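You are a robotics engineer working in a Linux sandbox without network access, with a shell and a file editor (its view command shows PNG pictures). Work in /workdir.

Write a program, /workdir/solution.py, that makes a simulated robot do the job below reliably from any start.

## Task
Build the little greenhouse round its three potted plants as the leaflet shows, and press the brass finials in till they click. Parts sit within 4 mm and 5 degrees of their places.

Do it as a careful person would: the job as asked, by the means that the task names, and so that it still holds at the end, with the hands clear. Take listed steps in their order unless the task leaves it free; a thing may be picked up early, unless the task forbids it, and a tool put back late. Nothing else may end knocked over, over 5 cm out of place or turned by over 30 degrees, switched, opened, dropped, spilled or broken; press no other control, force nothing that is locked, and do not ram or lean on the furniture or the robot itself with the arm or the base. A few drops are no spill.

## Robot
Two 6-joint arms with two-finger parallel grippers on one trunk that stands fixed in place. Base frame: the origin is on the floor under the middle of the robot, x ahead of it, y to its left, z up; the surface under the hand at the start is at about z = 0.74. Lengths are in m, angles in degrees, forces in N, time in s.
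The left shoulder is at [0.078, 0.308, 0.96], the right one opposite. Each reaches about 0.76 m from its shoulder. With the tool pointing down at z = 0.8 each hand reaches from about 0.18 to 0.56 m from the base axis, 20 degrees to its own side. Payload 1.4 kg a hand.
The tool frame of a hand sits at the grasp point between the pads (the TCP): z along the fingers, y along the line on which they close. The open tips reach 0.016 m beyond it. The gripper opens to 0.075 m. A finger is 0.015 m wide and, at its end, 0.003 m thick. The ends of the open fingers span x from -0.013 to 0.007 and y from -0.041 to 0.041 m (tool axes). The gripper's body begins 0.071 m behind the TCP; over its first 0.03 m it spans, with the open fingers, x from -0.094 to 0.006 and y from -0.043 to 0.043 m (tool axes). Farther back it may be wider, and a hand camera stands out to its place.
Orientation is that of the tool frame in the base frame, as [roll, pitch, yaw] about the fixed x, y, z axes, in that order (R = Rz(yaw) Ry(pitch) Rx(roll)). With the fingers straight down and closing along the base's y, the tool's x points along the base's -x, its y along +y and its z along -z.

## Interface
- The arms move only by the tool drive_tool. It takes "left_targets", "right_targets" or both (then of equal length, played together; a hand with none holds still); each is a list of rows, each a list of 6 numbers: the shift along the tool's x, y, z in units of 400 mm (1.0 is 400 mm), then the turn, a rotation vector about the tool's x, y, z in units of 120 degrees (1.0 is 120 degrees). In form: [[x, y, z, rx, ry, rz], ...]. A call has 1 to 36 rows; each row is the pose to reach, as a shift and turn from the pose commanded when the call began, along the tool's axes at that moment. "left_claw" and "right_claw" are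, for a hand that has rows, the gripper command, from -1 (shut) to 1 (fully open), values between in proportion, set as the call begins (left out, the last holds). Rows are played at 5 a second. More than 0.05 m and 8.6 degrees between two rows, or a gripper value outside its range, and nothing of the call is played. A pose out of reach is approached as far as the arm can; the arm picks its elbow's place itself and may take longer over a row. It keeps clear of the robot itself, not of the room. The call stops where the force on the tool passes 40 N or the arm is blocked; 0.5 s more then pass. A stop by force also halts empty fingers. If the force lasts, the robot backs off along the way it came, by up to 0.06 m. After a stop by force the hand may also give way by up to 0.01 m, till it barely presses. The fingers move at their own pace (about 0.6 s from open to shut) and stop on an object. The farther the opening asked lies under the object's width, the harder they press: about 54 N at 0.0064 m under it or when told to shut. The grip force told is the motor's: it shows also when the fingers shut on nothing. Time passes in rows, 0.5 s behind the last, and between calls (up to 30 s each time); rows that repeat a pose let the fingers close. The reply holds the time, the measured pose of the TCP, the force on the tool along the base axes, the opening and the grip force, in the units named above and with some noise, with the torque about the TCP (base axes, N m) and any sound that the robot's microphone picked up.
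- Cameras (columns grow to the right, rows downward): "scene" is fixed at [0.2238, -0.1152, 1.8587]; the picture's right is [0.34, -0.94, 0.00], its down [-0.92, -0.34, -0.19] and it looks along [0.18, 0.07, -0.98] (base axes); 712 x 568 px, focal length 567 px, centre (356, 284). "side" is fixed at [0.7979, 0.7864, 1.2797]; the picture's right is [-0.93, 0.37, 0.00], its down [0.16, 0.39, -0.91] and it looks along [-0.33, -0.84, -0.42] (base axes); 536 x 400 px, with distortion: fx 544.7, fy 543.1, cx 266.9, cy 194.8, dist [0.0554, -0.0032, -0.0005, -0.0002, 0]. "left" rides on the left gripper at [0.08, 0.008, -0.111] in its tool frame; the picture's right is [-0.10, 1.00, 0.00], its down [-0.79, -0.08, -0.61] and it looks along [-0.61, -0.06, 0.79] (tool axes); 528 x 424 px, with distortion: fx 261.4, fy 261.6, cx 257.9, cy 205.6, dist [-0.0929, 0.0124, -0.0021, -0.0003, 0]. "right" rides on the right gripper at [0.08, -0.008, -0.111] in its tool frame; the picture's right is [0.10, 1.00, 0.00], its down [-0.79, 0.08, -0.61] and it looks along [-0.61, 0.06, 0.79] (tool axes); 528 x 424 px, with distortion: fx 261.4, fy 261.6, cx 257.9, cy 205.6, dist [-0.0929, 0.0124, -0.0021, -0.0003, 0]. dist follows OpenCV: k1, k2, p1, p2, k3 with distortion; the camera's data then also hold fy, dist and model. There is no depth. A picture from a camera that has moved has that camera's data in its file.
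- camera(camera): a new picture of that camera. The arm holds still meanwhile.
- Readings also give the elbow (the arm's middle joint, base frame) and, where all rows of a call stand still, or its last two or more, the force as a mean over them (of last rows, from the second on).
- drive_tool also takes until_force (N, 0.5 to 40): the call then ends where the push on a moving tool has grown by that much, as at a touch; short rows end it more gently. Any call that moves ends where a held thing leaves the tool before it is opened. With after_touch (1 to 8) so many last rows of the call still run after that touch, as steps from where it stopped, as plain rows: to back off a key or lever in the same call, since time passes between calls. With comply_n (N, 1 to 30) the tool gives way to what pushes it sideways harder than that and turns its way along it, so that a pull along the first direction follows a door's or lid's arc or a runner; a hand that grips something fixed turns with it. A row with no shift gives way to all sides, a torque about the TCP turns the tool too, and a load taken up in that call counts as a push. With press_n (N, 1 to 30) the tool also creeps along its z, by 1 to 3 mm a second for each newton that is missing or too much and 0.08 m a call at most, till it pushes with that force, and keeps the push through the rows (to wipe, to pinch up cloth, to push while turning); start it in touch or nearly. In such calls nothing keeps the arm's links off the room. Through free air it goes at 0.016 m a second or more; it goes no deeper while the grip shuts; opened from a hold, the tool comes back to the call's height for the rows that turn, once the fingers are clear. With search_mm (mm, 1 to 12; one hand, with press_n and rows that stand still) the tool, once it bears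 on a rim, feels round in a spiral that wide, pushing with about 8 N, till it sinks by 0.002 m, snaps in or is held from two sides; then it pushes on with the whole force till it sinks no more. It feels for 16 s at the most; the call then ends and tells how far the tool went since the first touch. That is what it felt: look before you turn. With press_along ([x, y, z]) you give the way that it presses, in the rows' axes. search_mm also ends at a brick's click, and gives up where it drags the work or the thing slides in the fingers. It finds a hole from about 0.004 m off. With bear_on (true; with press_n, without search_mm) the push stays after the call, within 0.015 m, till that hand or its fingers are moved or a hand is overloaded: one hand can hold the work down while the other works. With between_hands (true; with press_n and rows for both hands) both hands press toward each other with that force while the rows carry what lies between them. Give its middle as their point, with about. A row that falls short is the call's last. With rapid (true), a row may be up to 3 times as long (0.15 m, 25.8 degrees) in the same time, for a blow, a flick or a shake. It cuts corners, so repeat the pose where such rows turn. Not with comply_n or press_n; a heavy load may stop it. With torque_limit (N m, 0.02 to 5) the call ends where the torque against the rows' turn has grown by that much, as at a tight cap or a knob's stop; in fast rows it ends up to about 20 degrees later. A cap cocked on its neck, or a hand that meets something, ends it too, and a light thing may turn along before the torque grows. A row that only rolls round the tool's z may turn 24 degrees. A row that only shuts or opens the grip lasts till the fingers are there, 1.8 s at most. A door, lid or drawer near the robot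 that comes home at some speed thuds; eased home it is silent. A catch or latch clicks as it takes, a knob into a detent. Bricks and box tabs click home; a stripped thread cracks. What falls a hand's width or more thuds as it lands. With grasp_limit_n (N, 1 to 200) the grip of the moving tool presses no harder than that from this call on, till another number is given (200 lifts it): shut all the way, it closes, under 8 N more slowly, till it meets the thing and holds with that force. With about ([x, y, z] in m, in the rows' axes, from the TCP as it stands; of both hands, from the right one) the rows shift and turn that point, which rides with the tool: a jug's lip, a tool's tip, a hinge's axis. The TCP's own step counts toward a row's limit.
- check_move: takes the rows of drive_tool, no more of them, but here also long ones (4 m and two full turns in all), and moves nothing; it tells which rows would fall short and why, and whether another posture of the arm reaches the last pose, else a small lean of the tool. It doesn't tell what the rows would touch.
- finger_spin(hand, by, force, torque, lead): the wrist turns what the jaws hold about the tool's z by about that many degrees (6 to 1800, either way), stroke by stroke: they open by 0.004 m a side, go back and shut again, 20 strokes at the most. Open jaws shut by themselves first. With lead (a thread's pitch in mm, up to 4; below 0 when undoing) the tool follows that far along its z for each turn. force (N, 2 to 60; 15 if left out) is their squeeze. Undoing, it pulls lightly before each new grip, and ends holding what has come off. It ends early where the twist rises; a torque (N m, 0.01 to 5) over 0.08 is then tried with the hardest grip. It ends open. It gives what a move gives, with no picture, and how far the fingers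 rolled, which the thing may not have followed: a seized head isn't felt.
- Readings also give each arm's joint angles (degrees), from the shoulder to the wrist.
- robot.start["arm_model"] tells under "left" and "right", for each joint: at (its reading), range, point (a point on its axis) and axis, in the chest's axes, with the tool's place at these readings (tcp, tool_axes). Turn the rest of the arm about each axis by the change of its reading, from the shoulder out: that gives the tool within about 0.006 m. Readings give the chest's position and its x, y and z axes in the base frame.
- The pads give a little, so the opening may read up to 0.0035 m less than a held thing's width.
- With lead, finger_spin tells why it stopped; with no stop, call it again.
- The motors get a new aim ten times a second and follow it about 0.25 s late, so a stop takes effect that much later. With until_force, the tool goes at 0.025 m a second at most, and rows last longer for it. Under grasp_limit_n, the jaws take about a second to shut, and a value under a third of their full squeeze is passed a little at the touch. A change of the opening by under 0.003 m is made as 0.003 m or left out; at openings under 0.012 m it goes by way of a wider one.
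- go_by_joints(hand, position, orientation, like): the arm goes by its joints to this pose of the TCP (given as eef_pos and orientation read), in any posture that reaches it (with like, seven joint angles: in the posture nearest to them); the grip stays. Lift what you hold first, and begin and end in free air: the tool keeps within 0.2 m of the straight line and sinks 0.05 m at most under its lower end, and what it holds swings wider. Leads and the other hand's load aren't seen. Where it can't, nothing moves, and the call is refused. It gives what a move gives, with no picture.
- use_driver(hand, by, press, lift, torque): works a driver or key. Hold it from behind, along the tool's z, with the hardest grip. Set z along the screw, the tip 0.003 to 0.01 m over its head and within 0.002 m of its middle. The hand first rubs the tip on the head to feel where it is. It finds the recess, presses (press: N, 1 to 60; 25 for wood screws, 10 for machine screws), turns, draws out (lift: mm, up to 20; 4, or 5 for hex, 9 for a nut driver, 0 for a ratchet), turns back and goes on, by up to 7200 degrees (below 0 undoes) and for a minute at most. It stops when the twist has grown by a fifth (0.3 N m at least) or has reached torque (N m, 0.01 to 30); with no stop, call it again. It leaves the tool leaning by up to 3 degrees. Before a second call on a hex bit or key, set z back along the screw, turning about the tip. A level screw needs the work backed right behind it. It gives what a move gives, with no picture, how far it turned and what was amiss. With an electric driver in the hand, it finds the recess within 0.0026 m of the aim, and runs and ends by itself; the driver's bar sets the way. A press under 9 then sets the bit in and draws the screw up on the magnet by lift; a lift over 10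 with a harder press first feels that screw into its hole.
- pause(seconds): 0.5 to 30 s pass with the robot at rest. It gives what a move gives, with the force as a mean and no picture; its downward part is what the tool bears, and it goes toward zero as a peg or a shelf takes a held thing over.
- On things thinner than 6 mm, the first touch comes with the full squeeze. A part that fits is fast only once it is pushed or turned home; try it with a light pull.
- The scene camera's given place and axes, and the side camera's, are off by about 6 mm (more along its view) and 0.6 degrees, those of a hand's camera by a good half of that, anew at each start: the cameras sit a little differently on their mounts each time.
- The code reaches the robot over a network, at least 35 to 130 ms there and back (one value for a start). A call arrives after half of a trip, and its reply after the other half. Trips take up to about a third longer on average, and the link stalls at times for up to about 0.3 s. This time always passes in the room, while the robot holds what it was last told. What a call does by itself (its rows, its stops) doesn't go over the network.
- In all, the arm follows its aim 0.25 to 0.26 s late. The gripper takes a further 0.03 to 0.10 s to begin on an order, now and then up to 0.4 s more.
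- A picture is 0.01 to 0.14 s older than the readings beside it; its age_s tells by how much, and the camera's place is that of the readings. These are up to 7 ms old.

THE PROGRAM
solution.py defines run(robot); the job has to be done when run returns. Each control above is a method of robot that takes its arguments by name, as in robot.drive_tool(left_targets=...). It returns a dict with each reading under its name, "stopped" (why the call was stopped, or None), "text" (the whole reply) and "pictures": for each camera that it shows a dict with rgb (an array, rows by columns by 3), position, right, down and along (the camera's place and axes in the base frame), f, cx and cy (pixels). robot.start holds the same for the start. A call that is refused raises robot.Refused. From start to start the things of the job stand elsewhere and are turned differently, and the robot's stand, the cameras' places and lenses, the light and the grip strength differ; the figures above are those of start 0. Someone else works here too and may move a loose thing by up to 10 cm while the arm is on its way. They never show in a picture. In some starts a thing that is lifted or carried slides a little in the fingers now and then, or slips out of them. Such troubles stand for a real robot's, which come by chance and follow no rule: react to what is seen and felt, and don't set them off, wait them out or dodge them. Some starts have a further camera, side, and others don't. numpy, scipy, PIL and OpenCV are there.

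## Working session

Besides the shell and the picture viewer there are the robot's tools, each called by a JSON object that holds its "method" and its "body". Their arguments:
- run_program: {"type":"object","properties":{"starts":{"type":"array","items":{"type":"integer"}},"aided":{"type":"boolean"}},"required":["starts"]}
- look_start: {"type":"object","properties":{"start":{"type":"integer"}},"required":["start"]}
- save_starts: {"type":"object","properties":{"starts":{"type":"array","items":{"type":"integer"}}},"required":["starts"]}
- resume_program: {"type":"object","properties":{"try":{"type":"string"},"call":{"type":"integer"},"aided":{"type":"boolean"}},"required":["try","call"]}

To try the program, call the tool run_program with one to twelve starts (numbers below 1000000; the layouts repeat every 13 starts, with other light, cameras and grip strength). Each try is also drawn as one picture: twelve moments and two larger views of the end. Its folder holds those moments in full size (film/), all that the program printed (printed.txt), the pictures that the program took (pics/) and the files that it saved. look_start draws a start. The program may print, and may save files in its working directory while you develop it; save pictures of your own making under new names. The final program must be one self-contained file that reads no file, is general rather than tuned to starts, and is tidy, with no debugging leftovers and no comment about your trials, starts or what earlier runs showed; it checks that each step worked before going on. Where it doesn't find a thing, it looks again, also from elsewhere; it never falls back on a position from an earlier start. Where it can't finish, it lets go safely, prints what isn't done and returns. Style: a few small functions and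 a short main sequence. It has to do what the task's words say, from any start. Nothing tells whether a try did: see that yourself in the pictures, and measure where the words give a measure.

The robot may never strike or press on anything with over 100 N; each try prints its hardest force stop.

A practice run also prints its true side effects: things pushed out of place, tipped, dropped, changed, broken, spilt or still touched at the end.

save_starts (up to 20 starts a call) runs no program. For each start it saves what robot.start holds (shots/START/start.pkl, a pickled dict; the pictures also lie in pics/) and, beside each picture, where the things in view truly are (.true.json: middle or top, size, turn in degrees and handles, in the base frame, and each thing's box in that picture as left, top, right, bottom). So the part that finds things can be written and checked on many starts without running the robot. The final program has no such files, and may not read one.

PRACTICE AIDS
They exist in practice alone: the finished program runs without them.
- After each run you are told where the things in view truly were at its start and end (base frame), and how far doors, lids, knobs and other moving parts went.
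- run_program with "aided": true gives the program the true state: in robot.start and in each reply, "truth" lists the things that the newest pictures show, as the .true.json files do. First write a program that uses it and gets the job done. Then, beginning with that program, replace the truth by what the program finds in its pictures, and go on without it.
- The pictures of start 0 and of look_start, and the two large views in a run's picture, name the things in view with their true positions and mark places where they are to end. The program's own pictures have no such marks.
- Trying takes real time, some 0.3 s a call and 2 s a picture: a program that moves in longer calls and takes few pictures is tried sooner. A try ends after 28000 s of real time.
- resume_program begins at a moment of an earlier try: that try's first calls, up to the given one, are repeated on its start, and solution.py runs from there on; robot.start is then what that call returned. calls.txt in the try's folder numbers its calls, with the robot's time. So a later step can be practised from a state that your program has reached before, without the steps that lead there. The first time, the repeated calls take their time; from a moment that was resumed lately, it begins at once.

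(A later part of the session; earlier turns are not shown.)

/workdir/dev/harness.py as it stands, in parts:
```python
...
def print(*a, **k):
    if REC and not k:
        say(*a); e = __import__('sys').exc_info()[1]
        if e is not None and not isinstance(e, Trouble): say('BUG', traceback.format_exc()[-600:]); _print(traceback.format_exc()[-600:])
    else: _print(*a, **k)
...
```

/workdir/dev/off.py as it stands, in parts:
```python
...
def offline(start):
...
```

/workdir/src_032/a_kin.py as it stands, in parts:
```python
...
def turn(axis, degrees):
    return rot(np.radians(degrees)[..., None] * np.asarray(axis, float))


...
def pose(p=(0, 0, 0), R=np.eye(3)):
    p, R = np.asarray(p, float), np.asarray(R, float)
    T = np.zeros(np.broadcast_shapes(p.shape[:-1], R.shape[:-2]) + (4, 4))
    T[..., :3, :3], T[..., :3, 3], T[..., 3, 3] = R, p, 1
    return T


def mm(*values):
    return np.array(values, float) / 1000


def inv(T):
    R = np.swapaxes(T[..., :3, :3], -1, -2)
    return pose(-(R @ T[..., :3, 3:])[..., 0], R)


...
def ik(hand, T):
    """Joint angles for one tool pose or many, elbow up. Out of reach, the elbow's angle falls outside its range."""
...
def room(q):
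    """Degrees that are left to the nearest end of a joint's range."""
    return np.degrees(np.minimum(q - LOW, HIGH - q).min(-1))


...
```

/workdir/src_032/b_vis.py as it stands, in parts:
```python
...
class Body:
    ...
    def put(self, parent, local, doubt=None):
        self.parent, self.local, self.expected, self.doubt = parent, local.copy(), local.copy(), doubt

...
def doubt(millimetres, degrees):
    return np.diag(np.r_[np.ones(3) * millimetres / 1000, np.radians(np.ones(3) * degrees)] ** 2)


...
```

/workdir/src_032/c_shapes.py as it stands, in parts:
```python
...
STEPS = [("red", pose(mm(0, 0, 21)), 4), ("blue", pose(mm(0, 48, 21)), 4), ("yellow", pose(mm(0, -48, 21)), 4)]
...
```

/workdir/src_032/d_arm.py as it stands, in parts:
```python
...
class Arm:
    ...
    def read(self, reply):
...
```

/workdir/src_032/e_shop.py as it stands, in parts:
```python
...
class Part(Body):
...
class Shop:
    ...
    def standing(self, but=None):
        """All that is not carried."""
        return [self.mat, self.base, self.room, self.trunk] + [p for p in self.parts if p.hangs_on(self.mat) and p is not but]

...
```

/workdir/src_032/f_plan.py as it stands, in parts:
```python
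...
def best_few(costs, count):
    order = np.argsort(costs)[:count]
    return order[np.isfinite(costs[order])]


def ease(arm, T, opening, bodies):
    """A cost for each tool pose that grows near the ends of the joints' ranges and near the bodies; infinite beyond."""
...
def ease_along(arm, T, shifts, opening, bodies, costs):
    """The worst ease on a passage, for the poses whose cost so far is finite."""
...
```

```bash
cd /workdir; cat src/b_vis.py; cat dev/harness.py dev/x11.py
```

```text
# ---------------------------------------------------------------- solid models and fitting them to pictures

COLOURS = dict(white=(205, 205, 196), mat=(94, 128, 107), wood=(178, 140, 92), table=(135, 110, 85), hole=(45, 38, 30),
               frame=(48, 60, 56), brass=(150, 120, 55), grey=(150, 148, 148), finger=(45, 46, 50), blue=(68, 102, 155),
               red=(155, 97, 67), yellow=(188, 172, 78), glass=(1, 1, 1), unknown=(130, 120, 105), paper=(165, 160, 150),
               clutter=(1, 1, 1), aloe=(52, 76, 44), moss=(82, 132, 54), houseleek=(95, 99, 88))
MATERIAL = {name: i for i, name in enumerate(COLOURS)}  # from clutter on, things whose outlines are of no use


def tones(rgb):
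    """Colour as log brightness (played down, since shade changes it) and two log colour ratios."""
    r, g, b = np.moveaxis(np.log(np.asarray(rgb, np.float32) + 12), -1, 0)
    return np.stack([0.15 * (r + g + b), r - g, 0.7 * (b - 0.5 * (r + g))], -1)


TONES = tones(list(COLOURS.values()))


class Shape:
    """A union of convex solids, each a (lower outline, upper outline, material) in mm. Glass is felt but not seen."""

    def __init__(self, solids):
        planes, edges = [], []
        for a, b, material in solids:
            a, b = a / 1000, b / 1000
            a2, b2 = np.roll(a, -1, 0), np.roll(b, -1, 0)
            normals = unit(np.vstack([np.cross(b2 - a, b - a2), np.cross(a, a2).sum(0), np.cross(b, b2).sum(0)]))
            points = np.vstack([a, a[0], b[0]])
            normals *= np.sign(((points - np.vstack([a, b]).mean(0)) * normals).sum(1))[:, None]
            normals = np.vstack([normals] + [n for n in np.r_[np.eye(3), -np.eye(3)] if (normals @ n).max() < 0.97])
            planes.append(np.c_[normals, (normals @ np.vstack([a, b]).T).max(1)])
            edges += [np.stack(pair, 1) for pair in ((a, a2), (b, b2), (a, b)) if material != "glass"]
        self.starts = np.cumsum([0] + [len(p) for p in planes[:-1]])
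        self.owner = np.repeat(np.arange(len(planes)), [len(p) for p in planes])
        self.planes, self.edges = np.vstack(planes), np.vstack(edges)
        self.material = np.array([MATERIAL[m] for _, _, m in solids])
        self.corners = np.vstack([np.vstack(solid[:2]) for solid in solids]) / 1000
        self.low, self.high = self.corners.min(0), self.corners.max(0)
        self.middle = (self.low + self.high) / 2

    def cast(self, origin, rays):
        """Distance to the first solid on each ray, and the plane that is met there."""
        slope = rays @ self.planes[:, :3].T
        t = (self.planes[:, 3] - self.planes[:, :3] @ origin) / np.where(np.abs(slope) < 1e-9, 1e-9, slope)
        entering = np.where(slope <= -1e-9, t, -np.inf)
        enter = np.maximum.reduceat(entering, self.starts, 1)
        leave = np.minimum.reduceat(np.where(slope > -1e-9, t, np.inf), self.starts, 1)
        enter[(enter > leave) | (enter < 0) | (self.material == MATERIAL["glass"])] = np.inf
        first = enter.argmin(1)
        return enter.min(1), np.where(self.owner == first[:, None], entering, -np.inf).argmax(1)

    def distance(self, points):
        """How far points lie outside the shape, at least; negative inside."""
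        heights = self.planes[:, :3].astype(np.float32) @ points.T.astype(np.float32) - self.planes[:, 3:].astype(np.float32)
        return np.min([part.max(0) for part in np.split(heights, self.starts[1:])], 0)


def slab(outline, lo, hi, material, axis=2):
    """A convex outline drawn out along an axis."""
    outline = np.asarray(outline, float)
    return np.insert(outline, axis, lo, 1), np.insert(outline, axis, hi, 1), material


def rectangle(x0, x1, y0, y1):
    return np.array([[x0, y0], [x1, y0], [x1, y1], [x0, y1]], float)


def block(x, y, wx, wy, z0, z1, material):
    return slab(rectangle(x - wx / 2, x + wx / 2, y - wy / 2, y + wy / 2), z0, z1, material)


def circle(x, y, radius, n=16):
    angles = (np.arange(n) + 0.5) * 2 * np.pi / n
    return np.c_[np.cos(angles), np.sin(angles)] * radius * 2 / (1 + np.cos(np.pi / n)) + (x, y)


def turned(profile, material, outline=circle(0, 0, 1)):
    """Stacked cones through a list of (height, radius)."""
    return [(np.insert(outline * r0, 2, z0, 1), np.insert(outline * r1, 2, z1, 1), material)
            for (z0, r0), (z1, r1) in zip(profile, profile[1:]) if z1 > z0]


class Body:
    """Something with a pose in its parent's frame, and a doubt (covariance of shift and turn) about that pose."""

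    def __init__(self, name, shape=None, parent=None, local=None):
        self.name, self.shape = name, shape
        self.put(parent, np.eye(4) if local is None else local)

    def put(self, parent, local, doubt=None):
        self.parent, self.local, self.expected, self.doubt = parent, local.copy(), local.copy(), doubt

    @property
    def pose(self):
        return self.local if self.parent is None else self.parent.pose @ self.local

    def hangs_on(self, other):
        return self is other or (self.parent is not None and self.parent.hangs_on(other))


def doubt(millimetres, degrees):
    return np.diag(np.r_[np.ones(3) * millimetres / 1000, np.radians(np.ones(3) * degrees)] ** 2)


def cast(bodies, origin, rays):
    """Distance, material and surface normal of what each ray meets first."""
    depth = np.full(len(rays), np.inf)
    material = np.full(len(rays), MATERIAL["unknown"])
    normal = np.zeros((len(rays), 3))
    for body in bodies:
        T, shape = body.pose, body.shape
        o, d = (origin - T[:3, 3]) @ T[:3, :3], rays @ T[:3, :3] + 1e-12
        t0, t1 = (shape.low - o) / d, (shape.high - o) / d
        near = np.flatnonzero(np.maximum(np.minimum(t0, t1).max(1), 0) <= np.minimum(np.maximum(t0, t1).min(1), depth))
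        if len(near):
            t, plane = shape.cast(o, d[near])
            hit = t < depth[near]
            near, plane = near[hit], plane[hit]
            depth[near], material[near] = t[hit], shape.material[shape.owner[plane]]
            normal[near] = shape.planes[plane, :3] @ T[:3, :3].T
    return depth, material, normal


def sample(image, uv):
    flat = uv.reshape(len(uv), -1, 2).astype(np.float32)
    return cv2.remap(image, flat, None, cv2.INTER_LINEAR, borderMode=cv2.BORDER_REPLICATE).reshape(*uv.shape[:-1], -1)


class View:
    """A picture, its lens, and the body that stands for its camera."""

    def __init__(self, picture, eye):
        self.eye, self.lost = eye, False
        self.rgb = cv2.GaussianBlur(picture["rgb"].astype(np.float32), (0, 0), 0.6)
        self.tones = tones(self.rgb)
        self.focal = np.array([picture["f"], picture.get("fy", picture["f"])])
        self.centre = np.array([picture["cx"], picture["cy"]]) - 0.5
        self.dist = np.array(picture.get("dist", np.zeros(5)), float)
        self.size = np.array(self.rgb.shape[1::-1])

    def project(self, points):
        T = self.eye.pose
        c = (points - T[:3, 3]) @ T[:3, :3]
        x, y = np.moveaxis(c[..., :2] / np.maximum(c[..., 2:], 1e-4), -1, 0)
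        k1, k2, p1, p2, _ = self.dist
        r2 = np.minimum(x * x + y * y, 3)
        radial = 1 + r2 * (k1 + k2 * r2)
        x, y = np.clip(x, -3, 3), np.clip(y, -3, 3)
        bent = [x * radial + 2 * p1 * x * y + p2 * (r2 + 2 * x * x), y * radial + p1 * (r2 + 2 * y * y) + 2 * p2 * x * y]
        return np.stack(bent, -1) * self.focal + self.centre

    def rays(self, uv):
        flat = ((np.asarray(uv, float) - self.centre) / self.focal).reshape(-1, 1, 2)
        rays = np.c_[cv2.undistortPoints(flat, np.eye(3), self.dist)[:, 0], np.ones(len(flat))]
        return rays / np.linalg.norm(rays, axis=1, keepdims=True) @ self.eye.pose[:3, :3].T

    def inside(self, uv, border=4):
        return np.all((uv > border) & (uv < self.size - 1 - border), -1)


class Outline:
    """Points on the edges of a body that a view should show, with the change of tone expected across them."""

    def __init__(self, view, body, scene, spacing=4.0):
        self.view, self.body = view, body
        T, origin, edges = body.pose, view.eye.pose[:3, 3], body.shape.edges
        ends = apply(T, edges)
        span = ends[:, 1] - ends[:, 0]
        part = np.clip(((origin - ends[:, 0]) * span).sum(1) / np.maximum((span * span).sum(1), 1e-12), 0, 1)
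        distance = np.linalg.norm(ends[:, 0] + part[:, None] * span - origin, axis=1)
        count = np.minimum(np.linalg.norm(span, axis=1) / distance * view.focal[0] / spacing + 0.75, 120).astype(int)
        edge = np.repeat(np.arange(len(edges)), count)
        along = (np.arange(len(edge)) - np.repeat(np.cumsum(count) - count, count) + 0.5) / count[edge]
        points = ends[edge, 0] + along[:, None] * span[edge]
        uv = view.project(points)
        tangent = view.project(points + span[edge] * (0.25 / count[edge])[:, None]) - uv
        length = np.linalg.norm(tangent, axis=1)
        keep = view.inside(uv) & (length > spacing / 20)
        points, uv = points[keep], uv[keep]
        normal = tangent[keep, ::-1] * (-1, 1) / length[keep, None]
        keep, change, sure = self.visible(points, uv, normal, scene) if len(uv) else (np.zeros(0, bool), np.zeros((0, 3)), np.zeros(0))
        self.points, self.normal = apply(inv(T), points[keep]), normal[keep]
        self.change, self.sure = change[keep], sure[keep]
        self.share = 1 / np.maximum(0.5 * (norm(uv[keep, None] - uv[keep]) < 0.9 * spacing).sum(1), 1)
        self.worth = self.sure * self.share
        self.leeway = np.clip(0.0006 * view.focal[0] / norm(points[keep] - origin), 1.2, 2.0)

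    def visible(self, points, uv, normal, scene):
        view, origin = self.view, self.view.eye.pose[:3, 3]
        distance = np.linalg.norm(points - origin, axis=1)
        rays = (points - origin) / distance[:, None]
        aside = view.rays(uv + normal) - view.rays(uv)
        both = np.vstack([rays - 0.25 * aside, rays + 0.25 * aside])
        depth, material, facing = (a.reshape(2, len(uv), *a.shape[1:]) for a in cast(scene, origin, both))
        near = np.minimum(depth, 9) - distance
        off_plane = np.abs(near * (facing * rays).sum(2))
        own = (off_plane < 0.0017 * distance) & (np.abs(near) < 0.06 * distance)
        keep = own.any(0) & (own | (near > 0)).all(0)
        keep &= np.all(material < MATERIAL["clutter"], 0)
        alike = material[0] == material[1]
        keep &= ~alike | ((facing[0] * facing[1]).sum(1) < 0.8) | (off_plane.max(0) > 0.003)
        tone = TONES[material]
        tone[..., 0] += 0.13 * facing[..., 2]
        change = tone[1] - tone[0]
        size = np.linalg.norm(change, axis=1)
        sure = np.where(alike, 0.3, np.where(np.any(material >= MATERIAL["unknown"], 0), 0.5, 1)) * np.clip(size / 0.25, 0.1, 1)
        return keep, change / np.maximum(size, 1e-6)[:, None], sure

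    def thinned(self, every):
        few = copy.copy(self)
        for name in ("points", "normal", "change", "sure", "worth"):
            setattr(few, name, getattr(self, name)[::every])
        return few

    def pixels(self):
        return self.view.project(apply(self.body.pose, self.points))

    def likeness(self, uv):
        """How much the picture looks like each edge at the pixels given for it (points x tries x 2)."""
        step = 1.5 * self.normal[:, None]
        change = sample(self.view.tones, uv + step) - sample(self.view.tones, uv - step)
        size = np.linalg.norm(change, axis=2)
        agree = np.maximum((change * self.change[:, None]).sum(2), 0)
        sure = self.sure[:, None]
        return (sure * agree + (1 - sure) * 0.4 * size) / (size + 0.12)

    def measure(self, reach):
        """Where the picture has each edge, in pixels along its normal, and the weight of that finding."""
        uv, n = self.pixels(), self.normal[:, None]
        offsets = np.arange(-reach - 1, reach + 1.01, 0.5)
        line = uv[:, None] + offsets[:, None] * n
        colour = sum(sample(self.view.rgb, line + k * n[..., ::-1] * (1, -1)) for k in (-1.2, 0, 1.2)) / 3
        slope = np.linalg.norm(colour[:, 2:] - colour[:, :-2], axis=2)
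        before, here, after = slope[:, :-2], slope[:, 1:-1], slope[:, 2:]
        score = self.likeness(line[:, 2:-2]) * ((here >= before) & (here > after)) * here / (here + 3)
        best = (score * np.exp(-(offsets[2:-2] / reach) ** 2)).argmax(1)
        a, b, c, score = (v[np.arange(len(uv)), best] for v in (before, here, after, score))
        found = offsets[2:-2][best] + 0.25 * np.clip((c - a) / np.maximum(2 * b - a - c, 1e-6), -1, 1)
        self.target = (uv * self.normal).sum(1) + found
        self.found, self.weight = score > 0.2, self.share * score ** 2

    def misses(self):
        return self.target - (self.pixels() * self.normal).sum(1)

    def motion(self, free):
        """Pixel motion of the points for a small shift and turn of each free body (points x 2 x unknowns)."""
        points = apply(self.body.pose, self.points)
        uv = self.view.project(points)
        by_shift = np.stack([self.view.project(points + 1e-5 * e) - uv for e in np.eye(3)], -1) / 1e-5
        columns = np.zeros((len(uv), 2, 6 * len(free)))
        for i, body in enumerate(free):
            sign = int(self.body.hangs_on(body)) - int(self.view.eye.hangs_on(body))
            if sign:
                T = body.pose
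                by_turn = np.cross((points - T[:3, 3])[:, None], by_shift)
                columns[..., 6 * i:6 * i + 6] = sign * np.concatenate([by_shift @ T[:3, :3], by_turn @ T[:3, :3]], 2)
        return columns


def support(lines):
    """The share of some outlines that the pictures bear out."""
    for o in lines:
        o.measure(2.0)
    good = sum(o.worth @ ((np.abs(o.misses()) < o.leeway) & o.found) for o in lines)
    return good / (sum(o.worth.sum() for o in lines) + 2)


def outlines(views, bodies, scene, spacing=4.0):
    found = [Outline(view, body, scene, spacing) for view in views for body in bodies]
    return [o for o in found if len(o.points) > 2]


def rough_fit(body, lines, unsure=None):
    """Try poses on a grid within the body's doubt, along the motions that show most, and keep the best."""
    if not lines:
        return
    root = np.linalg.cholesky(body.doubt if unsure is None else unsure)
    motions = [o.motion([body]) @ root for o in lines]
    across = np.vstack([np.einsum("ni,nij->nj", o.normal, m) * np.sqrt(o.worth)[:, None] for o, m in zip(lines, motions)])
    _, spread, modes = np.linalg.svd(across / np.sqrt(sum(o.worth.sum() for o in lines)), full_matrices=False)
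    every = 1 + sum(len(o.points) for o in lines) // 250
    some, best = [(o.thinned(every), m[::every]) for o, m in zip(lines, motions)], np.zeros((1, 6))
    for group, width, most, keep in (((0, 1, 2), 3.0, 11, 40), ((0, 1, 2), 0.18, 2, 6), ((3, 4), 3.0, 8, 3), ((0, 1, 2), 0.5, 3, 1)):
        if max(group) < len(spread):
            steps = [np.linspace(-width, width, 2 * int(min(width * spread[k] / 0.7, most)) + 1) * (width * spread[k] > 0.7) for k in group]
            tries = (best[:, None] + np.stack(np.meshgrid(*steps), -1).reshape(-1, len(group)) @ modes[list(group)]).reshape(-1, 6)
            score = sum(o.likeness(o.pixels()[:, None] + (m @ tries.T).transpose(0, 2, 1)).T @ o.worth for o, m in some)
            best = tries[np.argsort(score * (0.008 * (tries ** 2).sum(1) - 1))[:keep]]
    body.local = body.local @ nudge(root @ best[0])


def fine_fit(free, lines, reaches=(4.0, 3.0, 2.0)):
    """Robust least squares on the edges and the doubts; gives the covariance that is left."""
    prior = np.zeros((6 * len(free),) * 2)
    for i, body in enumerate(free):
        prior[6 * i:6 * i + 6, 6 * i:6 * i + 6] = np.linalg.inv(body.doubt)
    for reach in reaches:
        for o in lines:
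            o.measure(reach)
        slopes = [np.einsum("ni,nij->nj", o.normal, o.motion(free)) for o in lines]
        for scale in (reach / 2, reach / 3, reach / 4):
            H, g = prior.copy(), -prior @ np.concatenate([twist_of(inv(b.expected) @ b.local) for b in free])
            for o, J in zip(lines, slopes):
                miss = o.misses()
                w = o.weight / (1 + (miss / scale) ** 2) * 1.5
                H += J.T @ (J * w[:, None])
                g += J.T @ (miss * w)
            step = np.linalg.solve(H, g)
            for i, body in enumerate(free):
                body.local = body.local @ nudge(step[6 * i:6 * i + 6])
    return np.linalg.inv(H)


def refind(body, riders, views, scene, unsure):
    """Search widely for a body that may have slid. What is found counts only if the pictures bear it out clearly better."""
    known, lines = dict(vars(body)), outlines(views, riders, scene, 6)
    before = support(lines)
    body.put(body.parent, body.local, unsure)
    rough_fit(body, lines)
    for reach in (4.0, 2.0):
        lines = outlines(views, riders, scene, 6)
        fine_fit([body], lines, (reach,))
    if support(lines) > before + 0.1:
        body.put(body.parent, body.local, unsure / 16)
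    else:
        vars(body).update(known)
# ---- development harness
import pickle, time, os, traceback, json
np.set_printoptions(precision=1, suppress=True, linewidth=200)
CFG = json.load(open('/workdir/dev/cfg.json'))
class Rec:
    def __init__(s, robot): s.r, s.n, s.start, s.t, s.log, s.Refused = robot, 0, robot.start, 0, [], robot.Refused
    def __getattr__(s, name):
        def f(**k):
            r = getattr(s.r, name)(**k); s.n += 1; s.t = r.get('time', s.t)
            if name == 'camera': s.last = r
            else: s.log.append((s.n, name, k, {a: b for a, b in r.items() if a != 'pictures'}))
            if r.get('stopped') or r.get('heard'): say('REPLY', name, r.get('stopped'), r.get('heard'))
            return r
        return f
LOG = open('log.txt', 'w') if __name__ not in ('__main__', 'x') else None
def say(*a):
    import re
    s = re.sub(r'np\.(float64|int64)\(([^)]*)\)', r'\2', ' '.join([f'[{REC.n}]'] + [str(x) for x in a])).replace('array', '')
    if LOG: print(s, file=LOG, flush=True)
    if not s.split('] ', 1)[1].startswith(('  ', 'shove', 'hold_', 'move_', 'take', 'set_', 'hand_', 'DONE', '===', 'peer', 'REPLY drive_tool None snap')): _print(s[:150], flush=True)
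_print = print
def print(*a, **k):
    if REC and not k:
        say(*a); e = __import__('sys').exc_info()[1]
        if e is not None and not isinstance(e, Trouble): say('BUG', traceback.format_exc()[-600:]); _print(traceback.format_exc()[-600:])
    else: _print(*a, **k)
def snapshot(shop):
    par = lambda p: 'mat' if p.parent is shop.mat else 'base' if p.parent is shop.base else [a.body for a in shop.arms].index(p.parent)
    return pickle.dumps(dict(stance=shop.stance, n=REC.n if REC else 0, mat=shop.mat.local, base=(shop.base.local, shop.base.doubt), strains=[a.strain for a in shop.arms], over=shop.overhead.local, mirages=shop.mirages, random=shop.random,
        parts=[(p.name, par(p), {k: v for k, v in vars(p).items() if k not in ('parent', 'shape', 'kind')}) for p in shop.parts],
        arms=[(a.errors.mean, a.errors.cov, a.eye.local, a.lag, a.reading, a.aim, a.opening) for a in shop.arms]))
def restore(shop, blob):
    d = pickle.loads(blob); shop.mat.put(None, d['mat']); shop.room.put(None, d['mat']); shop.stance = d.get('stance', np.eye(4)); shop.overhead = Body('scene', None, None, d['over']); shop.mirages = d['mirages']; shop.random = d['random']; shop.parts = []
    for a, (m, c, e, lag, a.reading, a.aim, a.opening) in zip(shop.arms, d['arms']):
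        a.errors.mean[:] = m; a.errors.cov = c; a.eye.put(a.body, e); a.lag = lag; a.held = None; a.update()
    for n, par, v in d['parts']:
        if v['home'] is not None: par = 'base'
        p = Part(n, getattr(shop, par) if par in ('mat', 'base') else shop.arms[par].body, np.eye(4), None); vars(p).update(v); shop.parts.append(p)
        if par not in ('mat', 'base'): shop.arms[par].held = p
    if 'base' in d:
        shop.base.put(shop.mat, *d['base'])
        for a, a.strain in zip(shop.arms, d['strains']): a.update()
    return d['n']
def overlay(view, bodies, scene, s=2):
    im = cv2.resize(np.clip(view.raw[..., ::-1], 0, 255).astype(np.uint8), None, fx=s, fy=s, interpolation=cv2.INTER_CUBIC)
    for o in outlines([view], bodies, scene, 4):
        for u in o.pixels(): cv2.circle(im, tuple(((u + .5) * s * 16 - 8).astype(int)), 4 * s, (255, 0, 255), -1, cv2.LINE_AA, 4)
    return im
U = np.array([1000] * 3 + [57.3] * 3)
def based(T0, T1): return np.r_[T1[:3, 3] - T0[:3, 3], rotvec(T1 @ inv(T0))] * U
REC = None
def instrument():
    look0, view0 = Shop.look, Shop.view
    def view(self, arm):
        v = view0(self, arm); v.pic = REC.last['pictures'][arm.hand]; v.raw = v.pic['rgb']; self.views.append(v); return v
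    def look(self, arms, wanted=None):
        self.views = []; blob = snapshot(self); A = [a.body.pose for a in arms]; P = wanted.local if wanted else None; B = self.base.local
        ok = look0(self, arms, wanted); sc = self.everything()
        say('  look', *[f'{a.hand[0]}{"LOST" * v.lost} {based(T, a.body.pose)}' for a, T, v in zip(arms, A, self.views)], f'{wanted.name} {wanted.shown:.2f} {twist_of(inv(P) @ wanted.local) * U} sd {np.sqrt(np.diag(wanted.doubt)) * U}' if wanted else '', *(['BASE', twist_of(self.base.local)[[0, 1, 5]] * U[[0, 1, 5]]] if norm(based(B, self.base.local)) > 0.5 else []))
        if CFG.get('pics', 1):
            pickle.dump((blob, [a.hand for a in arms], self.parts.index(wanted) if wanted else None, [{**v.pic, 'rgb': cv2.imencode('.png', v.raw)[1]} for v in self.views]), open(f'look{REC.n:04d}.pkl', 'wb'))
            cv2.imwrite(f'look{REC.n:04d}.jpg', np.hstack([overlay(v, [self.mat, self.base] + self.parts, sc)[:600] for v in self.views]))
        return ok
    Shop.look, Shop.view = look, view
    def wrap(name, note):
        f0 = globals()[name]
        def f(*a, **k):
            if note and note(*a): say(name, note(*a))
            return f0(*a, **k)
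        globals()[name] = f
    tilt = lambda T: np.degrees(np.arccos(np.clip(-T[2, 2], -1, 1))).round()
    wrap('take', lambda shop, part, arm, grip, way: (part.name, arm.hand, 'at', part.local[:3, 3] * 1000, 'tilt', tilt(part.pose @ grip.poses[0]), 'skew', grip.skews[0], grip.poses[0, :3, 3] * 1000))
    wrap('set_in_place', lambda shop, arm, depth, goal, drop: (arm.hand, 'opening', round(arm.opening * 1000, 1), 'tilt', tilt(goal @ inv(arm.held.local)), 'drop', drop))
    wrap('hand_over', lambda shop, arm, plan, grip: arm.hand); wrap('set_down', lambda shop, arm, spot: (arm.hand, spot[:3, 3] * 1000))
    wrap('peer', lambda shop, spot: (missing(shop), spot[:2] * 1000) if missing(shop) else None)
    wrap('shove', lambda shop, spot, inward, way, length: (spot * 1000, way, round(length * 1000), 'from', twist_of(shop.base.local)[[0, 1, 5]] * U[[0, 1, 5]]))
    wrap('hold_down', lambda shop, arm, tool, depth: arm.hand); wrap('move_base', lambda shop, stance: (twist_of(stance)[[0, 1, 5]] * U[[0, 1, 5]],))
    line0 = Arm.line
    def line(arm, T, pace=0.01, free=True, torques=0.0):
        B = arm.body.pose; ok = line0(arm, T, pace, free, torques)
        if np.any(torques): say('  stroke', arm.hand[0], based(B, arm.body.pose), 'left', based(arm.body.pose, T)[:3], 'F', arm.force)
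        return ok
    Arm.line = line
    refind0 = refind
    def refind1(body, *a):
        B = body.local; refind0(body, *a)
        if body.local is not B: say('  refind', body.name, based(B, body.local))
    globals()['refind'] = refind1
    search0, blur0, stock0 = search, Shop.blur, take_stock
    def search1(shop, view, least):
        blob = snapshot(shop); names = missing(shop); F = search0(shop, view, least)
        if names:
            say('  search', view.eye.name, names, [(p.name, round(float(m), 2), (p.local[:3, 3] * 1000).round().tolist()) for m, p in F])
            pic = list(REC.last['pictures'].values())[0]; pickle.dump((blob, view.eye.name, {**pic, 'rgb': cv2.imencode('.png', pic['rgb'])[1]}), open(f'search{REC.n:04d}.pkl', 'wb'))
        return F
    def blur(shop, *a):
        t = time.process_time(); b = blur0(shop, *a); say('  blur', (np.sort(b)[[0, len(b) // 2, -1]] * 1000).round(2).tolist(), '%.1fs' % (time.process_time() - t)); return b
    def stock(shop, name):
        stock0(shop, name); say('  stock', ' '.join('%s %.2f' % (p.name[:2], p.plain) for p in shop.parts if p.home is None and p.name in LOOSE))
    globals().update(search=search1, take_stock=stock); Shop.blur = blur
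    sink0, settle0 = sink, Arm.settle
    def sink1(arm, T, feet, *a, **k):
        n = REC.n; ok = sink0(arm, T, feet, *a, **k); say('  sink', ok, REC.n - n, (arm.misses(T, feet)[[0, -1][:len(feet)]] * 1000).round(1).tolist(), 'F', arm.force); return ok
    def settle1(arm, T, feet, *a):
        n = REC.n; ok = settle0(arm, T, feet, *a); say('  settle', ok, REC.n - n, (arm.misses(T, feet).mean(0) * 1000), based(arm.body.pose, T)[3:], 'n %.1f' % worst(arm.amiss(T, feet, a[0])[0]), 'bend %.0f' % (np.degrees(arm.q[2]) + 76)); return ok
    dip0, push0 = Arm.dip, Arm.push
    def dip(arm, d):
        T = arm.body.pose; ok = dip0(arm, d); say('  dip %.1f' % (d * 1000), based(T, arm.body.pose)[:3], 'F', arm.force); return ok
    def push(arm, f, *a):
        T = arm.body.pose; ok = push0(arm, f, *a); say('  push', f, based(T, arm.body.pose), 'F', arm.force, 'op %.1f' % (arm.opening * 1000)); return ok
    Arm.dip, Arm.push = dip, push; globals().update(settle0=settle0, dip0=dip0)
    globals()['sink'] = sink1; Arm.settle = settle1
def run(robot):
    global REC
    REC = Rec(robot); instrument(); shop = Shop(REC); shop.views = []; t0 = time.time()
    try:
        if robot.start['time'] > 0:
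            import glob
            ds = [(f, pickle.load(open(f, 'rb'))) for f in sorted(glob.glob('/workdir/runs/*/step*.pkl'), reverse=True)]
            f, d = min(ds, key=lambda x: round(sum(norm(r[4] - a.reading) for r, a in zip(x[1]['arms'], shop.arms)), 2))
            print('resume', f); REC.n = restore(shop, pickle.dumps(d))
        else:
            survey(shop)
            for a in shop.arms: say('  ', a.hand, 'offsets', np.degrees(a.errors.offset(a.reading)), 'stand', a.errors.mean[:6] * U, 'lag', np.degrees(a.lag).ravel())
        first = sum(p.home is not None for p in shop.parts)
        if CFG.get('extra'): globals().update(locals()); exec(open(CFG['extra']).read(), globals()); return
        for i, (name, place, depth) in list(enumerate(STEPS))[first:CFG.get('until', 99)]:
            open(f'step{i:02d}_{REC.n}.pkl', 'wb').write(snapshot(shop)); say(f'=== {i} {name} t={REC.t:.0f} real={time.time() - t0:.0f}')
            if not fit(shop, name, place, depth / 1000): say('FAILED'); break
            p = [p for p in shop.parts if p.home is not None and norm(p.home[:3, 3] - place[:3, 3]) < 1e-4][0]; say('DONE', name, based(p.home, p.local))
        else: open(f'step{i + 1:02d}_{REC.n}.pkl', 'wb').write(snapshot(shop))
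        stand_down(shop)
    except Exception: traceback.print_exc(file=__import__('sys').stdout)
    finally: say('END', sum(p.home is not None for p in shop.parts), f't={REC.t:.0f} real={time.time() - t0:.0f}'); pickle.dump(REC.log, open('log.pkl', 'wb'))
arm=shop.arms[0]
def things():
    r=REC.camera(camera='scene');t=r['truth'];t=t['things'] if isinstance(t,dict) else t
    return [(x['name'],np.array(x['centre'])) for x in t]
T0=things()
def board(prev=[np.eye(4)]):
    now=things();A,B=[],[]
    for n,c in T0:
        m=[(norm(d-apply(prev[0],c)[0]),i) for i,(k,d) in enumerate(now) if k==n]
        if m and min(m)[0]<.025 and 'pot' not in n: A.append(c);B.append(now[min(m)[1]][1])
    A,B=np.array(A),np.array(B);a,b=A-A.mean(0),B-B.mean(0);th=np.degrees(np.arctan2((a[:,0]*b[:,1]-a[:,1]*b[:,0]).sum(),(a[:,:2]*b[:,:2]).sum()))
    prev[0]=pose(B.mean(0),turn(Z,th))@pose(-A.mean(0));o=shop.mat.pose[:3,3]
    return f'board {(apply(prev[0],o)[0]-o)*1000} yaw {th:.1f}'
k=int(round(shop.mat.pose[0,3]*100))
def best(T,op):
    c=ease(arm,T,op,[b for b in shop.standing() if b is not shop.mat]);return T[c.argmin()]
if shop.mat.pose[1,3]>0:
    T=best(np.array([shop.mat.pose@pose(mm(-165,200,2),turn(Z,a)@turn(Y,180.))@pose(-TIP[0]) for a in (90.,-90.)]),.035)
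    shop.go(arm,arm.ik(raised(T,.07)),.036);shop.look([arm]);arm.line(raised(T,.02));arm.settle(raised(T,.015),PADS,(.0015,.002,.03));arm.line(T);arm.settle(T,PADS,(.0015,.001,.03));arm.grip(0.)
    _print('A op',arm.opening,board());down=0
else:
    T=shop.mat.pose@pose(mm(-110,30,0),turn(Y,180.-15*(k>50)))@pose(-TIP[0])
    shop.go(arm,arm.ik(raised(T,.07)),0.);shop.look([arm]);arm.line(raised(T,.006));arm.line(raised(T,-.002),free=False);down=20;arm.push(down,TIP)
    _print('B',based(T,arm.body.pose),arm.force,board())
for s,goal in ((-1,.04),(1,0.)):
    for f in range(2,31,2):
        G=pose(-goal*X)@T;left=arm.misses(G,TIP)[0,0]*s
        if left<.002: break
        arm.line(pose((np.clip(arm.misses(G,TIP)[0,0],-.01,.01)-arm.misses(G,TIP)[0,0])*X)@G,.004,False,arm.torques(s*f*X-down*Z,TIP))
        _print('  f',f,'tip',(apply(arm.body.pose,TIP)-apply(T,TIP))[0]*1000,based(T,arm.body.pose)[3:],'F',arm.force,board(),flush=True)
arm.relax();arm.grip(.036*(down==0));arm.line(raised(T,.07));_print(board())
```

```bash
cd /workdir; cat dev/off.py dev/q2.py dev/q3.py dev/build.py dev/sub.py; sed -n 1,128p src/a_kin.py | grep -n "^def \|^[A-Z]" ; ls runs | tail -12
```

```text
"""offline shop from saved starts"""
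import time,sys,pickle,json,glob
for f in sorted(glob.glob('/workdir/src/[a-h]_*.py')): exec(compile(open(f).read(),f,'exec'))
np.set_printoptions(precision=2,suppress=True,linewidth=200)
NAMES={'corner post':'post','wide pane':'wide','narrow pane':'narrow','gable':'gable','eaves frame':'eaves','ridge bar':'ridge','roof pane':'roof','small aloe pot':'blue','small moss pot':'red','small houseleek pot':'yellow'}
def truth(start):
    T={}
    for f in glob.glob(f'/workdir/shots/{start%13}/pics/*.true.json'):
        for t in json.load(open(f))['things']: T[(t['name'],tuple(t['centre']))]=t
    w=max(t['centre'] for t in T.values() if t['name']=='wide pane')
    K=pose((w[0]-.11,w[1]-.225,.749))
    return K,[(NAMES[t['name']],inv(K)@pose((*t['centre'][:2],t['foot_top_z'][0]),turn(Z,t['yaw']+90.))) for t in T.values()]
class Fake:
    def __init__(s,start): s.start=pickle.load(open(f'/workdir/shots/{start%13}/start.pkl','rb'))
def offline(start):
    shop=Shop(Fake(start));K,L=truth(start);shop.mat.put(None,K);shop.room.put(None,K)
    shop.parts=[Part(n,shop.mat,pose(p),doubt(.5,.5)) for n,p in RACKED]+[Part(n,shop.mat,T,doubt(1,1)) for n,T in L if n in LOOSE]
    rng=np.random.default_rng(start)
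    for n in ('roof','roof','finial','finial')[sum(p.name=='roof' for p in shop.parts):]:
        while 1:
            T=pose((rng.uniform(-.22,.1),rng.uniform(-.35,.35),.006*(n=='finial')),turn(Z,rng.uniform(0,360))@(turn(Y,90.) if n=='finial' else np.eye(3)))
            if clearance(carried(pose(.012*Z)@K@T,KINDS[n].balls)[None],shop.standing())[0]>.008:break
        shop.parts.append(Part(n,shop.mat,T,doubt(1,1)))
    return shop
def overlay(view,bodies,scene,s=2):
    im=cv2.resize(np.clip(view.rgb[...,::-1],0,255).astype(np.uint8),None,fx=s,fy=s,interpolation=cv2.INTER_CUBIC)
    for o in outlines([view],bodies,scene,3/s*1.5):
        for u in o.pixels(): cv2.circle(im,tuple(((u+.5)*s*16-8).astype(int)),8,(255,0,255),-1,cv2.LINE_AA,4)
    return im
def parked(start):
    L=pickle.load(open(f'/workdir/runs/009_start{start}/log.pkl','rb'));shop=Shop(Fake(start))
    for a in shop.arms: a.reading=a.aim=L[a.hand,0.075][2];a.update()
    return shop,L
def real(start):
    shop=Shop(Fake(start));K,L=truth(start);shop.mat.put(None,K);shop.room.put(None,K)
    shop.parts=[Part(n,shop.mat,T,doubt(1,1)) for n,T in pickle.load(open(f'/workdir/dev/found{start}.pkl','rb'))]
    return shop
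exec(open('/workdir/dev/off.py').read())
KINDS['wide'].skews=KINDS['narrow'].skews=np.array([0])
ST=eval(sys.argv[1]);A,B=eval(sys.argv[2])
for start in map(int,sys.argv[3:]):
  for ox,dy,yaw in ST:
    try: shop=real(start)
    except: shop=offline(start)
    K=shop.mat.pose;shop.mat.put(None,pose((ox/1000,K[1,3]+dy/1000,K[2,3]),turn(Z,float(yaw))))
    s=f'S{start} oy{K[1,3]*1000:.0f} {ox},{dy},{yaw}';t0=time.time()
    for i,(name,place,depth) in enumerate(STEPS[:B]):
        res=[];some=[p for p in shop.parts if p.name==name and p.home is None]
        if not some: continue
        for part in some if i>=A else ():
            plan=Plan(shop,part,place,depth/1000)
            c,_,*g=plan.first_grip()
            if np.isfinite(c): res.append((c,part,plan,g))
        if i<A: part=some[0]
        elif not res: s+=f' | FAIL {name}';part=some[0]
        else:
            c,part,plan,(arm,g,way)=min(res,key=lambda r:r[0]);t=f' | {name[:2]} {c:.1f}{arm.hand[0]}';c0=c
            for k in range(4):
                c,what,how=plan.onward(arm,g)[0];t+='>'*(what=='pass')+'P'*(what=='park')
                if what!='pass':break
                arm,g=shop.other(arm),how
            if what=='place':
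                t+=f' d{how[1]*1000:.0f}'*bool(how[1])
                if name in ('wide','narrow'):
                    T=shop.base.pose@how[0]@g.poses[0];q=np.degrees(arm.ik(np.array([pose((depth/1000+.007)*Z)@T,pose(how[1]*Z)@T])))
                    t+=f' t{np.degrees(np.arccos(np.clip(-g.poses[0][2,2],-1,1))):.0f} b{q[:,2].min()+76:.0f} w{q[0,4]:.0f}'
            s+=t
        part.put(shop.base,place,doubt(.5,.5));part.home=place
    print(s,f'({time.time()-t0:.0f}s)',flush=True)
"""rectified top views of the saved search pictures: q3.py RUN N x0 x1 y0 y1 ..."""
exec(open('/workdir/dev/off.py').read()); exec(open('/workdir/dev/harness.py').read())
def load(run,n):
    run=glob.glob('/workdir/runs/'+run+'*')[0]
    blob,eye,p=pickle.load(open(f'{run}/search{n:04d}.pkl','rb'));shop=Shop(Fake(1));restore(shop,blob);p['rgb']=cv2.imdecode(p['rgb'],1)
    if 'scene' in eye: v=View(p,shop.overhead)
    else: v=View(p,min(shop.arms,key=lambda a:norm(a.eye.pose[:3,3]-p['position'])).eye)
    v.raw=p['rgb'];return shop,v
def top(shop,v,x0,x1,y0,y1,g):
    G=level_grid(mm(x0,y0),mm(x1,y1),0.003,g/1000)[::-1,::-1];uv=v.project(apply(shop.mat.pose,G)).astype(np.float32)
    return cv2.remap(v.raw[...,::-1].copy(),uv[...,0],uv[...,1],cv2.INTER_CUBIC)
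if __name__=='__main__' and len(sys.argv)>1 and sys.argv[0].endswith('q3.py'):
    box=eval(sys.argv[1]);ims=[]
    for a in sys.argv[2:]:
        r,n=a.split(':');shop,v=load(r,int(n));im=top(shop,v,*box);cv2.putText(im,a,(5,20),0,.6,(0,255,255),2);ims.append(im)
    ims+=[0*ims[0]]*(len(ims)%2)
    cv2.imwrite('/tmp/a.jpg',np.vstack([np.hstack(ims[i:i+2]) for i in range(0,len(ims),2)]))
"""build solution.py: python dev/build.py [extra files appended]"""
import glob,sys
s=''.join(open(f).read() for f in sorted(glob.glob('/workdir/src/[a-z]_*.py')))
for f in sys.argv[1:]: s+='\n\n'+open(f).read()
open('/workdir/solution.py','w').write(s)
def sub(p,*pairs):
    s=open(p).read()
    for a,b in zip(pairs[::2],pairs[1::2]):
        assert a in s,(p,a)
        s=s.replace(a,b)
    open(p,'w').write(s)
def between(p,a,b,new):
    s=open(p).read(); i=s.index(a); j=s.index(b,i) if b else len(s)
    open(p,'w').write(s[:i]+new+s[j:])
14:X, Y, Z = np.eye(3)
15:HANDS = ("left", "right")
16:SIDE = {"left": 1, "right": -1}
17:SHOULDER, SHOULDER_OUT, UPPER_ARM, FOREARM = np.array([0.06, 0.3, 0.96]), 0.02, 0.264, (0.245, 0, 0.06)
18:WRIST, HAND, HAND_OFFSET = 0.074, 0.1663, 0.044
19:JOINT_AXES = (2, 1, 1, 1, 2, 0)
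20:JOINT_SIGNS = {"left": np.array([-1, 1, 1, 1, 1, -1]), "right": np.array([1, 1, 1, 1, -1, 1])}
21:JOINT_ZERO = np.array([0, 0, 90, 0, 90, 0])
22:LOW, HIGH = np.radians([-148, -88, -64, -88, -88, -118]), np.radians([148, 118, 85, 88, 88, 118])
23:TOOL_AXES = np.array([[0, 0, 1], [0, 1, 0], [-1, 0, 0.0]])
26:def rot(v):
31:def turn(axis, degrees):
35:def rotvec(T):
39:def pose(p=(0, 0, 0), R=np.eye(3)):
46:def mm(*values):
50:def inv(T):
55:def apply(T, points):
60:def norm(v):
64:def unit(v):
68:def nudge(twist):
72:def twist_of(T):
76:def adjoint(T):
82:def shifts(T, points):
88:def chain(hand, q):
98:def fk(hand, q):
102:def ik(hand, T):
118:def room(q):
123:def jacobian(hand, q):
033_start0
033_start3
033_start51
033_start7
034_start0
034_start3
034_start51
034_start7
035_start0
035_start1
035_start11
035_start9
```

```bash
cd /workdir; cat > dev/q4.py <<'E'
exec(open('/workdir/dev/off.py').read())
for ox,oy in ((.56,-.115),(.46,-.015),(.51,-.115),(.56,.035),(.46,-.065),(.46,.035),(.51,.035)):
  for pulled in (0,1):
    shop=offline(1);K=pose((ox,oy,.749));shop.room.put(None,K)
    th=np.degrees((ox-.105-.32)/.715)*pulled;P=pose(mm(-35,-515,0))
    shop.mat.put(None,K@P@pose(R=turn(Z,th))@inv(P))
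    shop.parts=[]
    for name,place,_ in STEPS[:15]:
        p=Part(name,shop.base,place,doubt(1,1));p.home=place;shop.parts.append(p)
    s=f'{ox} {oy} yaw {th:.0f} '
    for name,place,_ in STEPS[15:17]:
        yaws=np.arange(0,360,7.5)
        R=np.concatenate([turn(Z,yaws)@turn(Y,90.)@turn(Z,r) for r in (90.,-90.)])
        T=shop.base.pose@place@pose(mm(0,0,13),R)@pose(mm(0,0,-11))
        for arm in shop.arms:
            c=ease(arm,T,.056,shop.standing())
            c=ease_along(arm,T,[-d*T[:,:3,2] for d in (.015,.04)],.056,shop.standing(),c)
            b=best_few(c,3)
            s+=f' | {arm.hand[0]} '+' '.join(f'{c[i]:.1f}@{yaws[i%48]:.0f}{"+-"[i//48]}' for i in b)
            if len(b): s+=str(np.degrees(arm.ik(T[b[0]])).round().astype(int))
    print(s)
E
python dev/q4.py; sed -n 86,128p src/a_kin.py
```

```text
0.56 -0.115 yaw 0  | l  | r 7.3@30+ 7.6@38+ 7.9@45+[ -3  40  39 -79  33  90] | l 6.0@278+ 6.0@270+ 6.4@285+[-21  51  12 -63 -61  90] | r 6.5@0- 6.7@352- 7.4@345-[ 43  48  18 -66 -43 -90]
0.56 -0.115 yaw 11  | l  | r 9.6@45+ 10.8@52+[-10  39  42 -80  66  90] | l 3.8@270+ 4.5@270- 5.0@278-[-30  39  42 -80 -50  90] | r 6.8@352- 7.3@345- 8.4@338-[ 54  38  42 -80 -51 -90]
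0.46 -0.015 yaw 0  | l 7.7@0+ 9.1@8+ 10.8@15+[-63  55   4 -58  63  90] | r 7.9@68+ 8.6@75+ 9.5@82+[  4  40  38 -78  63  90] | l 7.4@292- 7.6@300- 7.8@285-[ -9  40  37 -77 -59 -90] | r 7.5@0- 8.8@352- 10.4@345-[ 61  51  13 -63 -61 -90]
0.46 -0.015 yaw 3  | l 8.5@0+ 14.5@8+[-65  54   4 -59  68  90] | r 8.5@68+ 9.1@75+[  5  39  41 -80  66  90] | l 7.3@285- 7.7@278- 9.3@270-[ -9  39  41 -80 -63 -90] | r 7.5@0- 8.8@352- 10.5@345-[ 64  48  19 -67 -61 -90]
0.51 -0.115 yaw 0  | l 7.7@0+[-63  82 -55 -28  63  90] | r 8.1@45+ 8.6@52+ 9.5@60+[ -8  39  42 -80  53  90] | l 5.6@270+ 5.7@278+ 6.3@285+[-22  47  20 -68 -68  90] | r 6.5@0- 7.0@352- 8.1@345-[ 48  44  28 -72 -48 -90]
0.51 -0.115 yaw 7  | l 9.9@0+[-68  82 -53 -28  75  90] | r 10.5@52+ 11.4@60+[-11  38  44 -82  70  90] | l 4.1@270+ 5.0@270- 5.3@278-[-28  38  42 -81 -55  90] | r 7.1@352- 8.1@345- 9.5@338-[ 57  39  39 -79 -57 -90]
0.56 0.035 yaw 0  | l 6.6@0+ 7.2@8+ 8.3@15+[-50  57  -1 -56  50  90] | r 6.8@22+ 6.9@8+ 6.9@0+[ 23  41  35 -76  -1  90] | l 7.3@330- 7.6@322- 7.6@308-[-10  40  38 -78 -20 -90] | r 6.8@0- 7.7@352- 10.3@345-[ 55  68 -24 -43 -55 -90]
0.56 0.035 yaw 11  | l 8.9@0+ 10.6@8+[-59  55   4 -59  70  90] | r 7.7@52+ 7.8@45+ 8.1@60+[ 12  41  35 -76  51  90] | l 7.4@278- 7.5@285- 8.4@270-[ -2  40  38 -78 -70 -90] | r 6.7@0- 7.5@352- 9.9@345-[ 64  51  12 -63 -53 -90]
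0.46 -0.065 yaw 0  | l 8.1@0+ 9.6@8+ 11.7@15+[-65  63 -13 -49  65  90] | r 9.0@60+ 9.2@68+ 10.3@75+[ -3  38  44 -82  63  90] | l 6.4@270+ 6.6@278+ 6.8@285-[-17  40  38 -78 -73  90] | r 7.1@0- 8.2@352- 9.7@345-[ 58  45  25 -71 -58 -90]
0.46 -0.065 yaw 3  | l 17.5@8+[-68  68 -24 -44  78  90] | r 10.0@68+[ -3  39  41 -80  74  90] | l 6.4@285- 6.4@278- 6.8@270-[-16  40  38 -78 -56 -90] | r 7.2@0- 8.3@352- 9.8@345-[ 61  43  32 -74 -58 -90]
0.46 0.035 yaw 0  | l 7.3@0+ 8.5@8+ 10.2@15+[-60  48  18 -66  60  90] | r 7.1@68+ 7.3@75+ 7.4@60+[ 12  41  36 -77  56  90] | l 8.4@292- 8.4@300- 9.2@285-[ -1  40  38 -78 -66 -90] | r 7.9@0- 9.3@352- 11.1@345-[ 64  58  -3 -55 -64 -90]
0.46 0.035 yaw 3  | l 8.1@0+ 9.6@8+[-63  48  19 -67  65  90] | r 7.3@68+ 7.7@75+ 8.3@82+[ 12  40  39 -79  58  90] | l 8.8@285- 9.5@278-[ -1  39  42 -80 -71 -90] | r 7.9@0-[ 67  54   4 -59 -64 -90]
0.51 0.035 yaw 0  | l 6.8@0+ 7.7@8+ 9.1@15+[-55  52   9 -62  55  90] | r 7.1@75- 7.2@68+ 7.2@60+[ 15  40  38 -78  60 -90] | l 7.6@308- 7.9@300- 8.4@292-[ -3  40  37 -77 -49 -90] | r 7.2@0- 8.4@352- 9.9@345-[ 59  62 -12 -50 -59 -90]
0.51 0.035 yaw 7  | l 8.4@0+ 10.0@8+[-61  51  12 -63  68  90] | r 7.6@60+ 7.9@68+ 8.6@75+[ 12  40  37 -77  55  90] | l 8.1@285- 8.4@278-[ -1  38  43 -81 -67 -90] | r 7.2@0- 8.3@352- 16.2@345-[ 65  53   8 -61 -59 -90]


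def chain(hand, q):
    """Frames of the six links and of the tool, for one set of joint angles or many."""
    shifts = [SHOULDER * (1, SIDE[hand], 1), SHOULDER_OUT * X, UPPER_ARM * Z, FOREARM, WRIST * X, 0 * X]
    T, frames = np.eye(4), []
    for k, (shift, axis) in enumerate(zip(shifts, JOINT_AXES)):
        T = T @ pose(shift, rot(q[..., k, None] * np.eye(3)[axis]))
        frames.append(T)
    return frames + [T @ pose((HAND, 0, -HAND_OFFSET), TOOL_AXES)]


def fk(hand, q):
    return chain(hand, q)[-1]


def ik(hand, T):
    """Joint angles for one tool pose or many, elbow up. Out of reach, the elbow's angle falls outside its range."""
    R = T[..., :3, :3]
    x, y, z = np.moveaxis(T[..., :3, 3] - HAND * R[..., 2] - HAND_OFFSET * R[..., 0] - SHOULDER * (1, SIDE[hand], 1), -1, 0)
    q1 = np.arctan2(y, x)
    M = turn(Z, -np.degrees(q1)) @ R @ TOOL_AXES.T
    pitch = (np.arctan2(-M[..., 2, 0], M[..., 0, 0]) + np.pi / 2) % (2 * np.pi) - np.pi / 2
    out, up = np.hypot(x, y) - SHOULDER_OUT - WRIST * np.cos(pitch), z + WRIST * np.sin(pitch)
    fore = norm(FOREARM)
    cosine = (out ** 2 + up ** 2 - UPPER_ARM ** 2 - fore ** 2) / (2 * UPPER_ARM * fore)
    bend = np.arccos(np.clip(cosine, -1, 1))
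    q2 = np.arctan2(out, up) - np.arctan2(fore * np.sin(bend), UPPER_ARM + fore * np.cos(bend))
    q3 = bend - np.arctan2(FOREARM[0], FOREARM[2])
    return np.stack([q1, q2, q3, pitch - q2 - q3, np.arcsin(np.clip(M[..., 1, 0], -1, 1)), np.arctan2(-M[..., 1, 2], M[..., 1, 1])], -1)


def room(q):
    """Degrees that are left to the nearest end of a joint's range."""
    return np.degrees(np.minimum(q - LOW, HIGH - q).min(-1))


def jacobian(hand, q):
    """Shift and turn of the tool, in base axes, for a turn of each joint."""
    *links, tool = chain(hand, q)
    axes = np.stack([T[..., :3, axis] for T, axis in zip(links, JOINT_AXES)], -2)
    arms = tool[..., None, :3, 3] - np.stack([T[..., :3, 3] for T in links], -2)
    return np.swapaxes(np.concatenate([np.cross(axes, arms), axes], -1), -1, -2)
```

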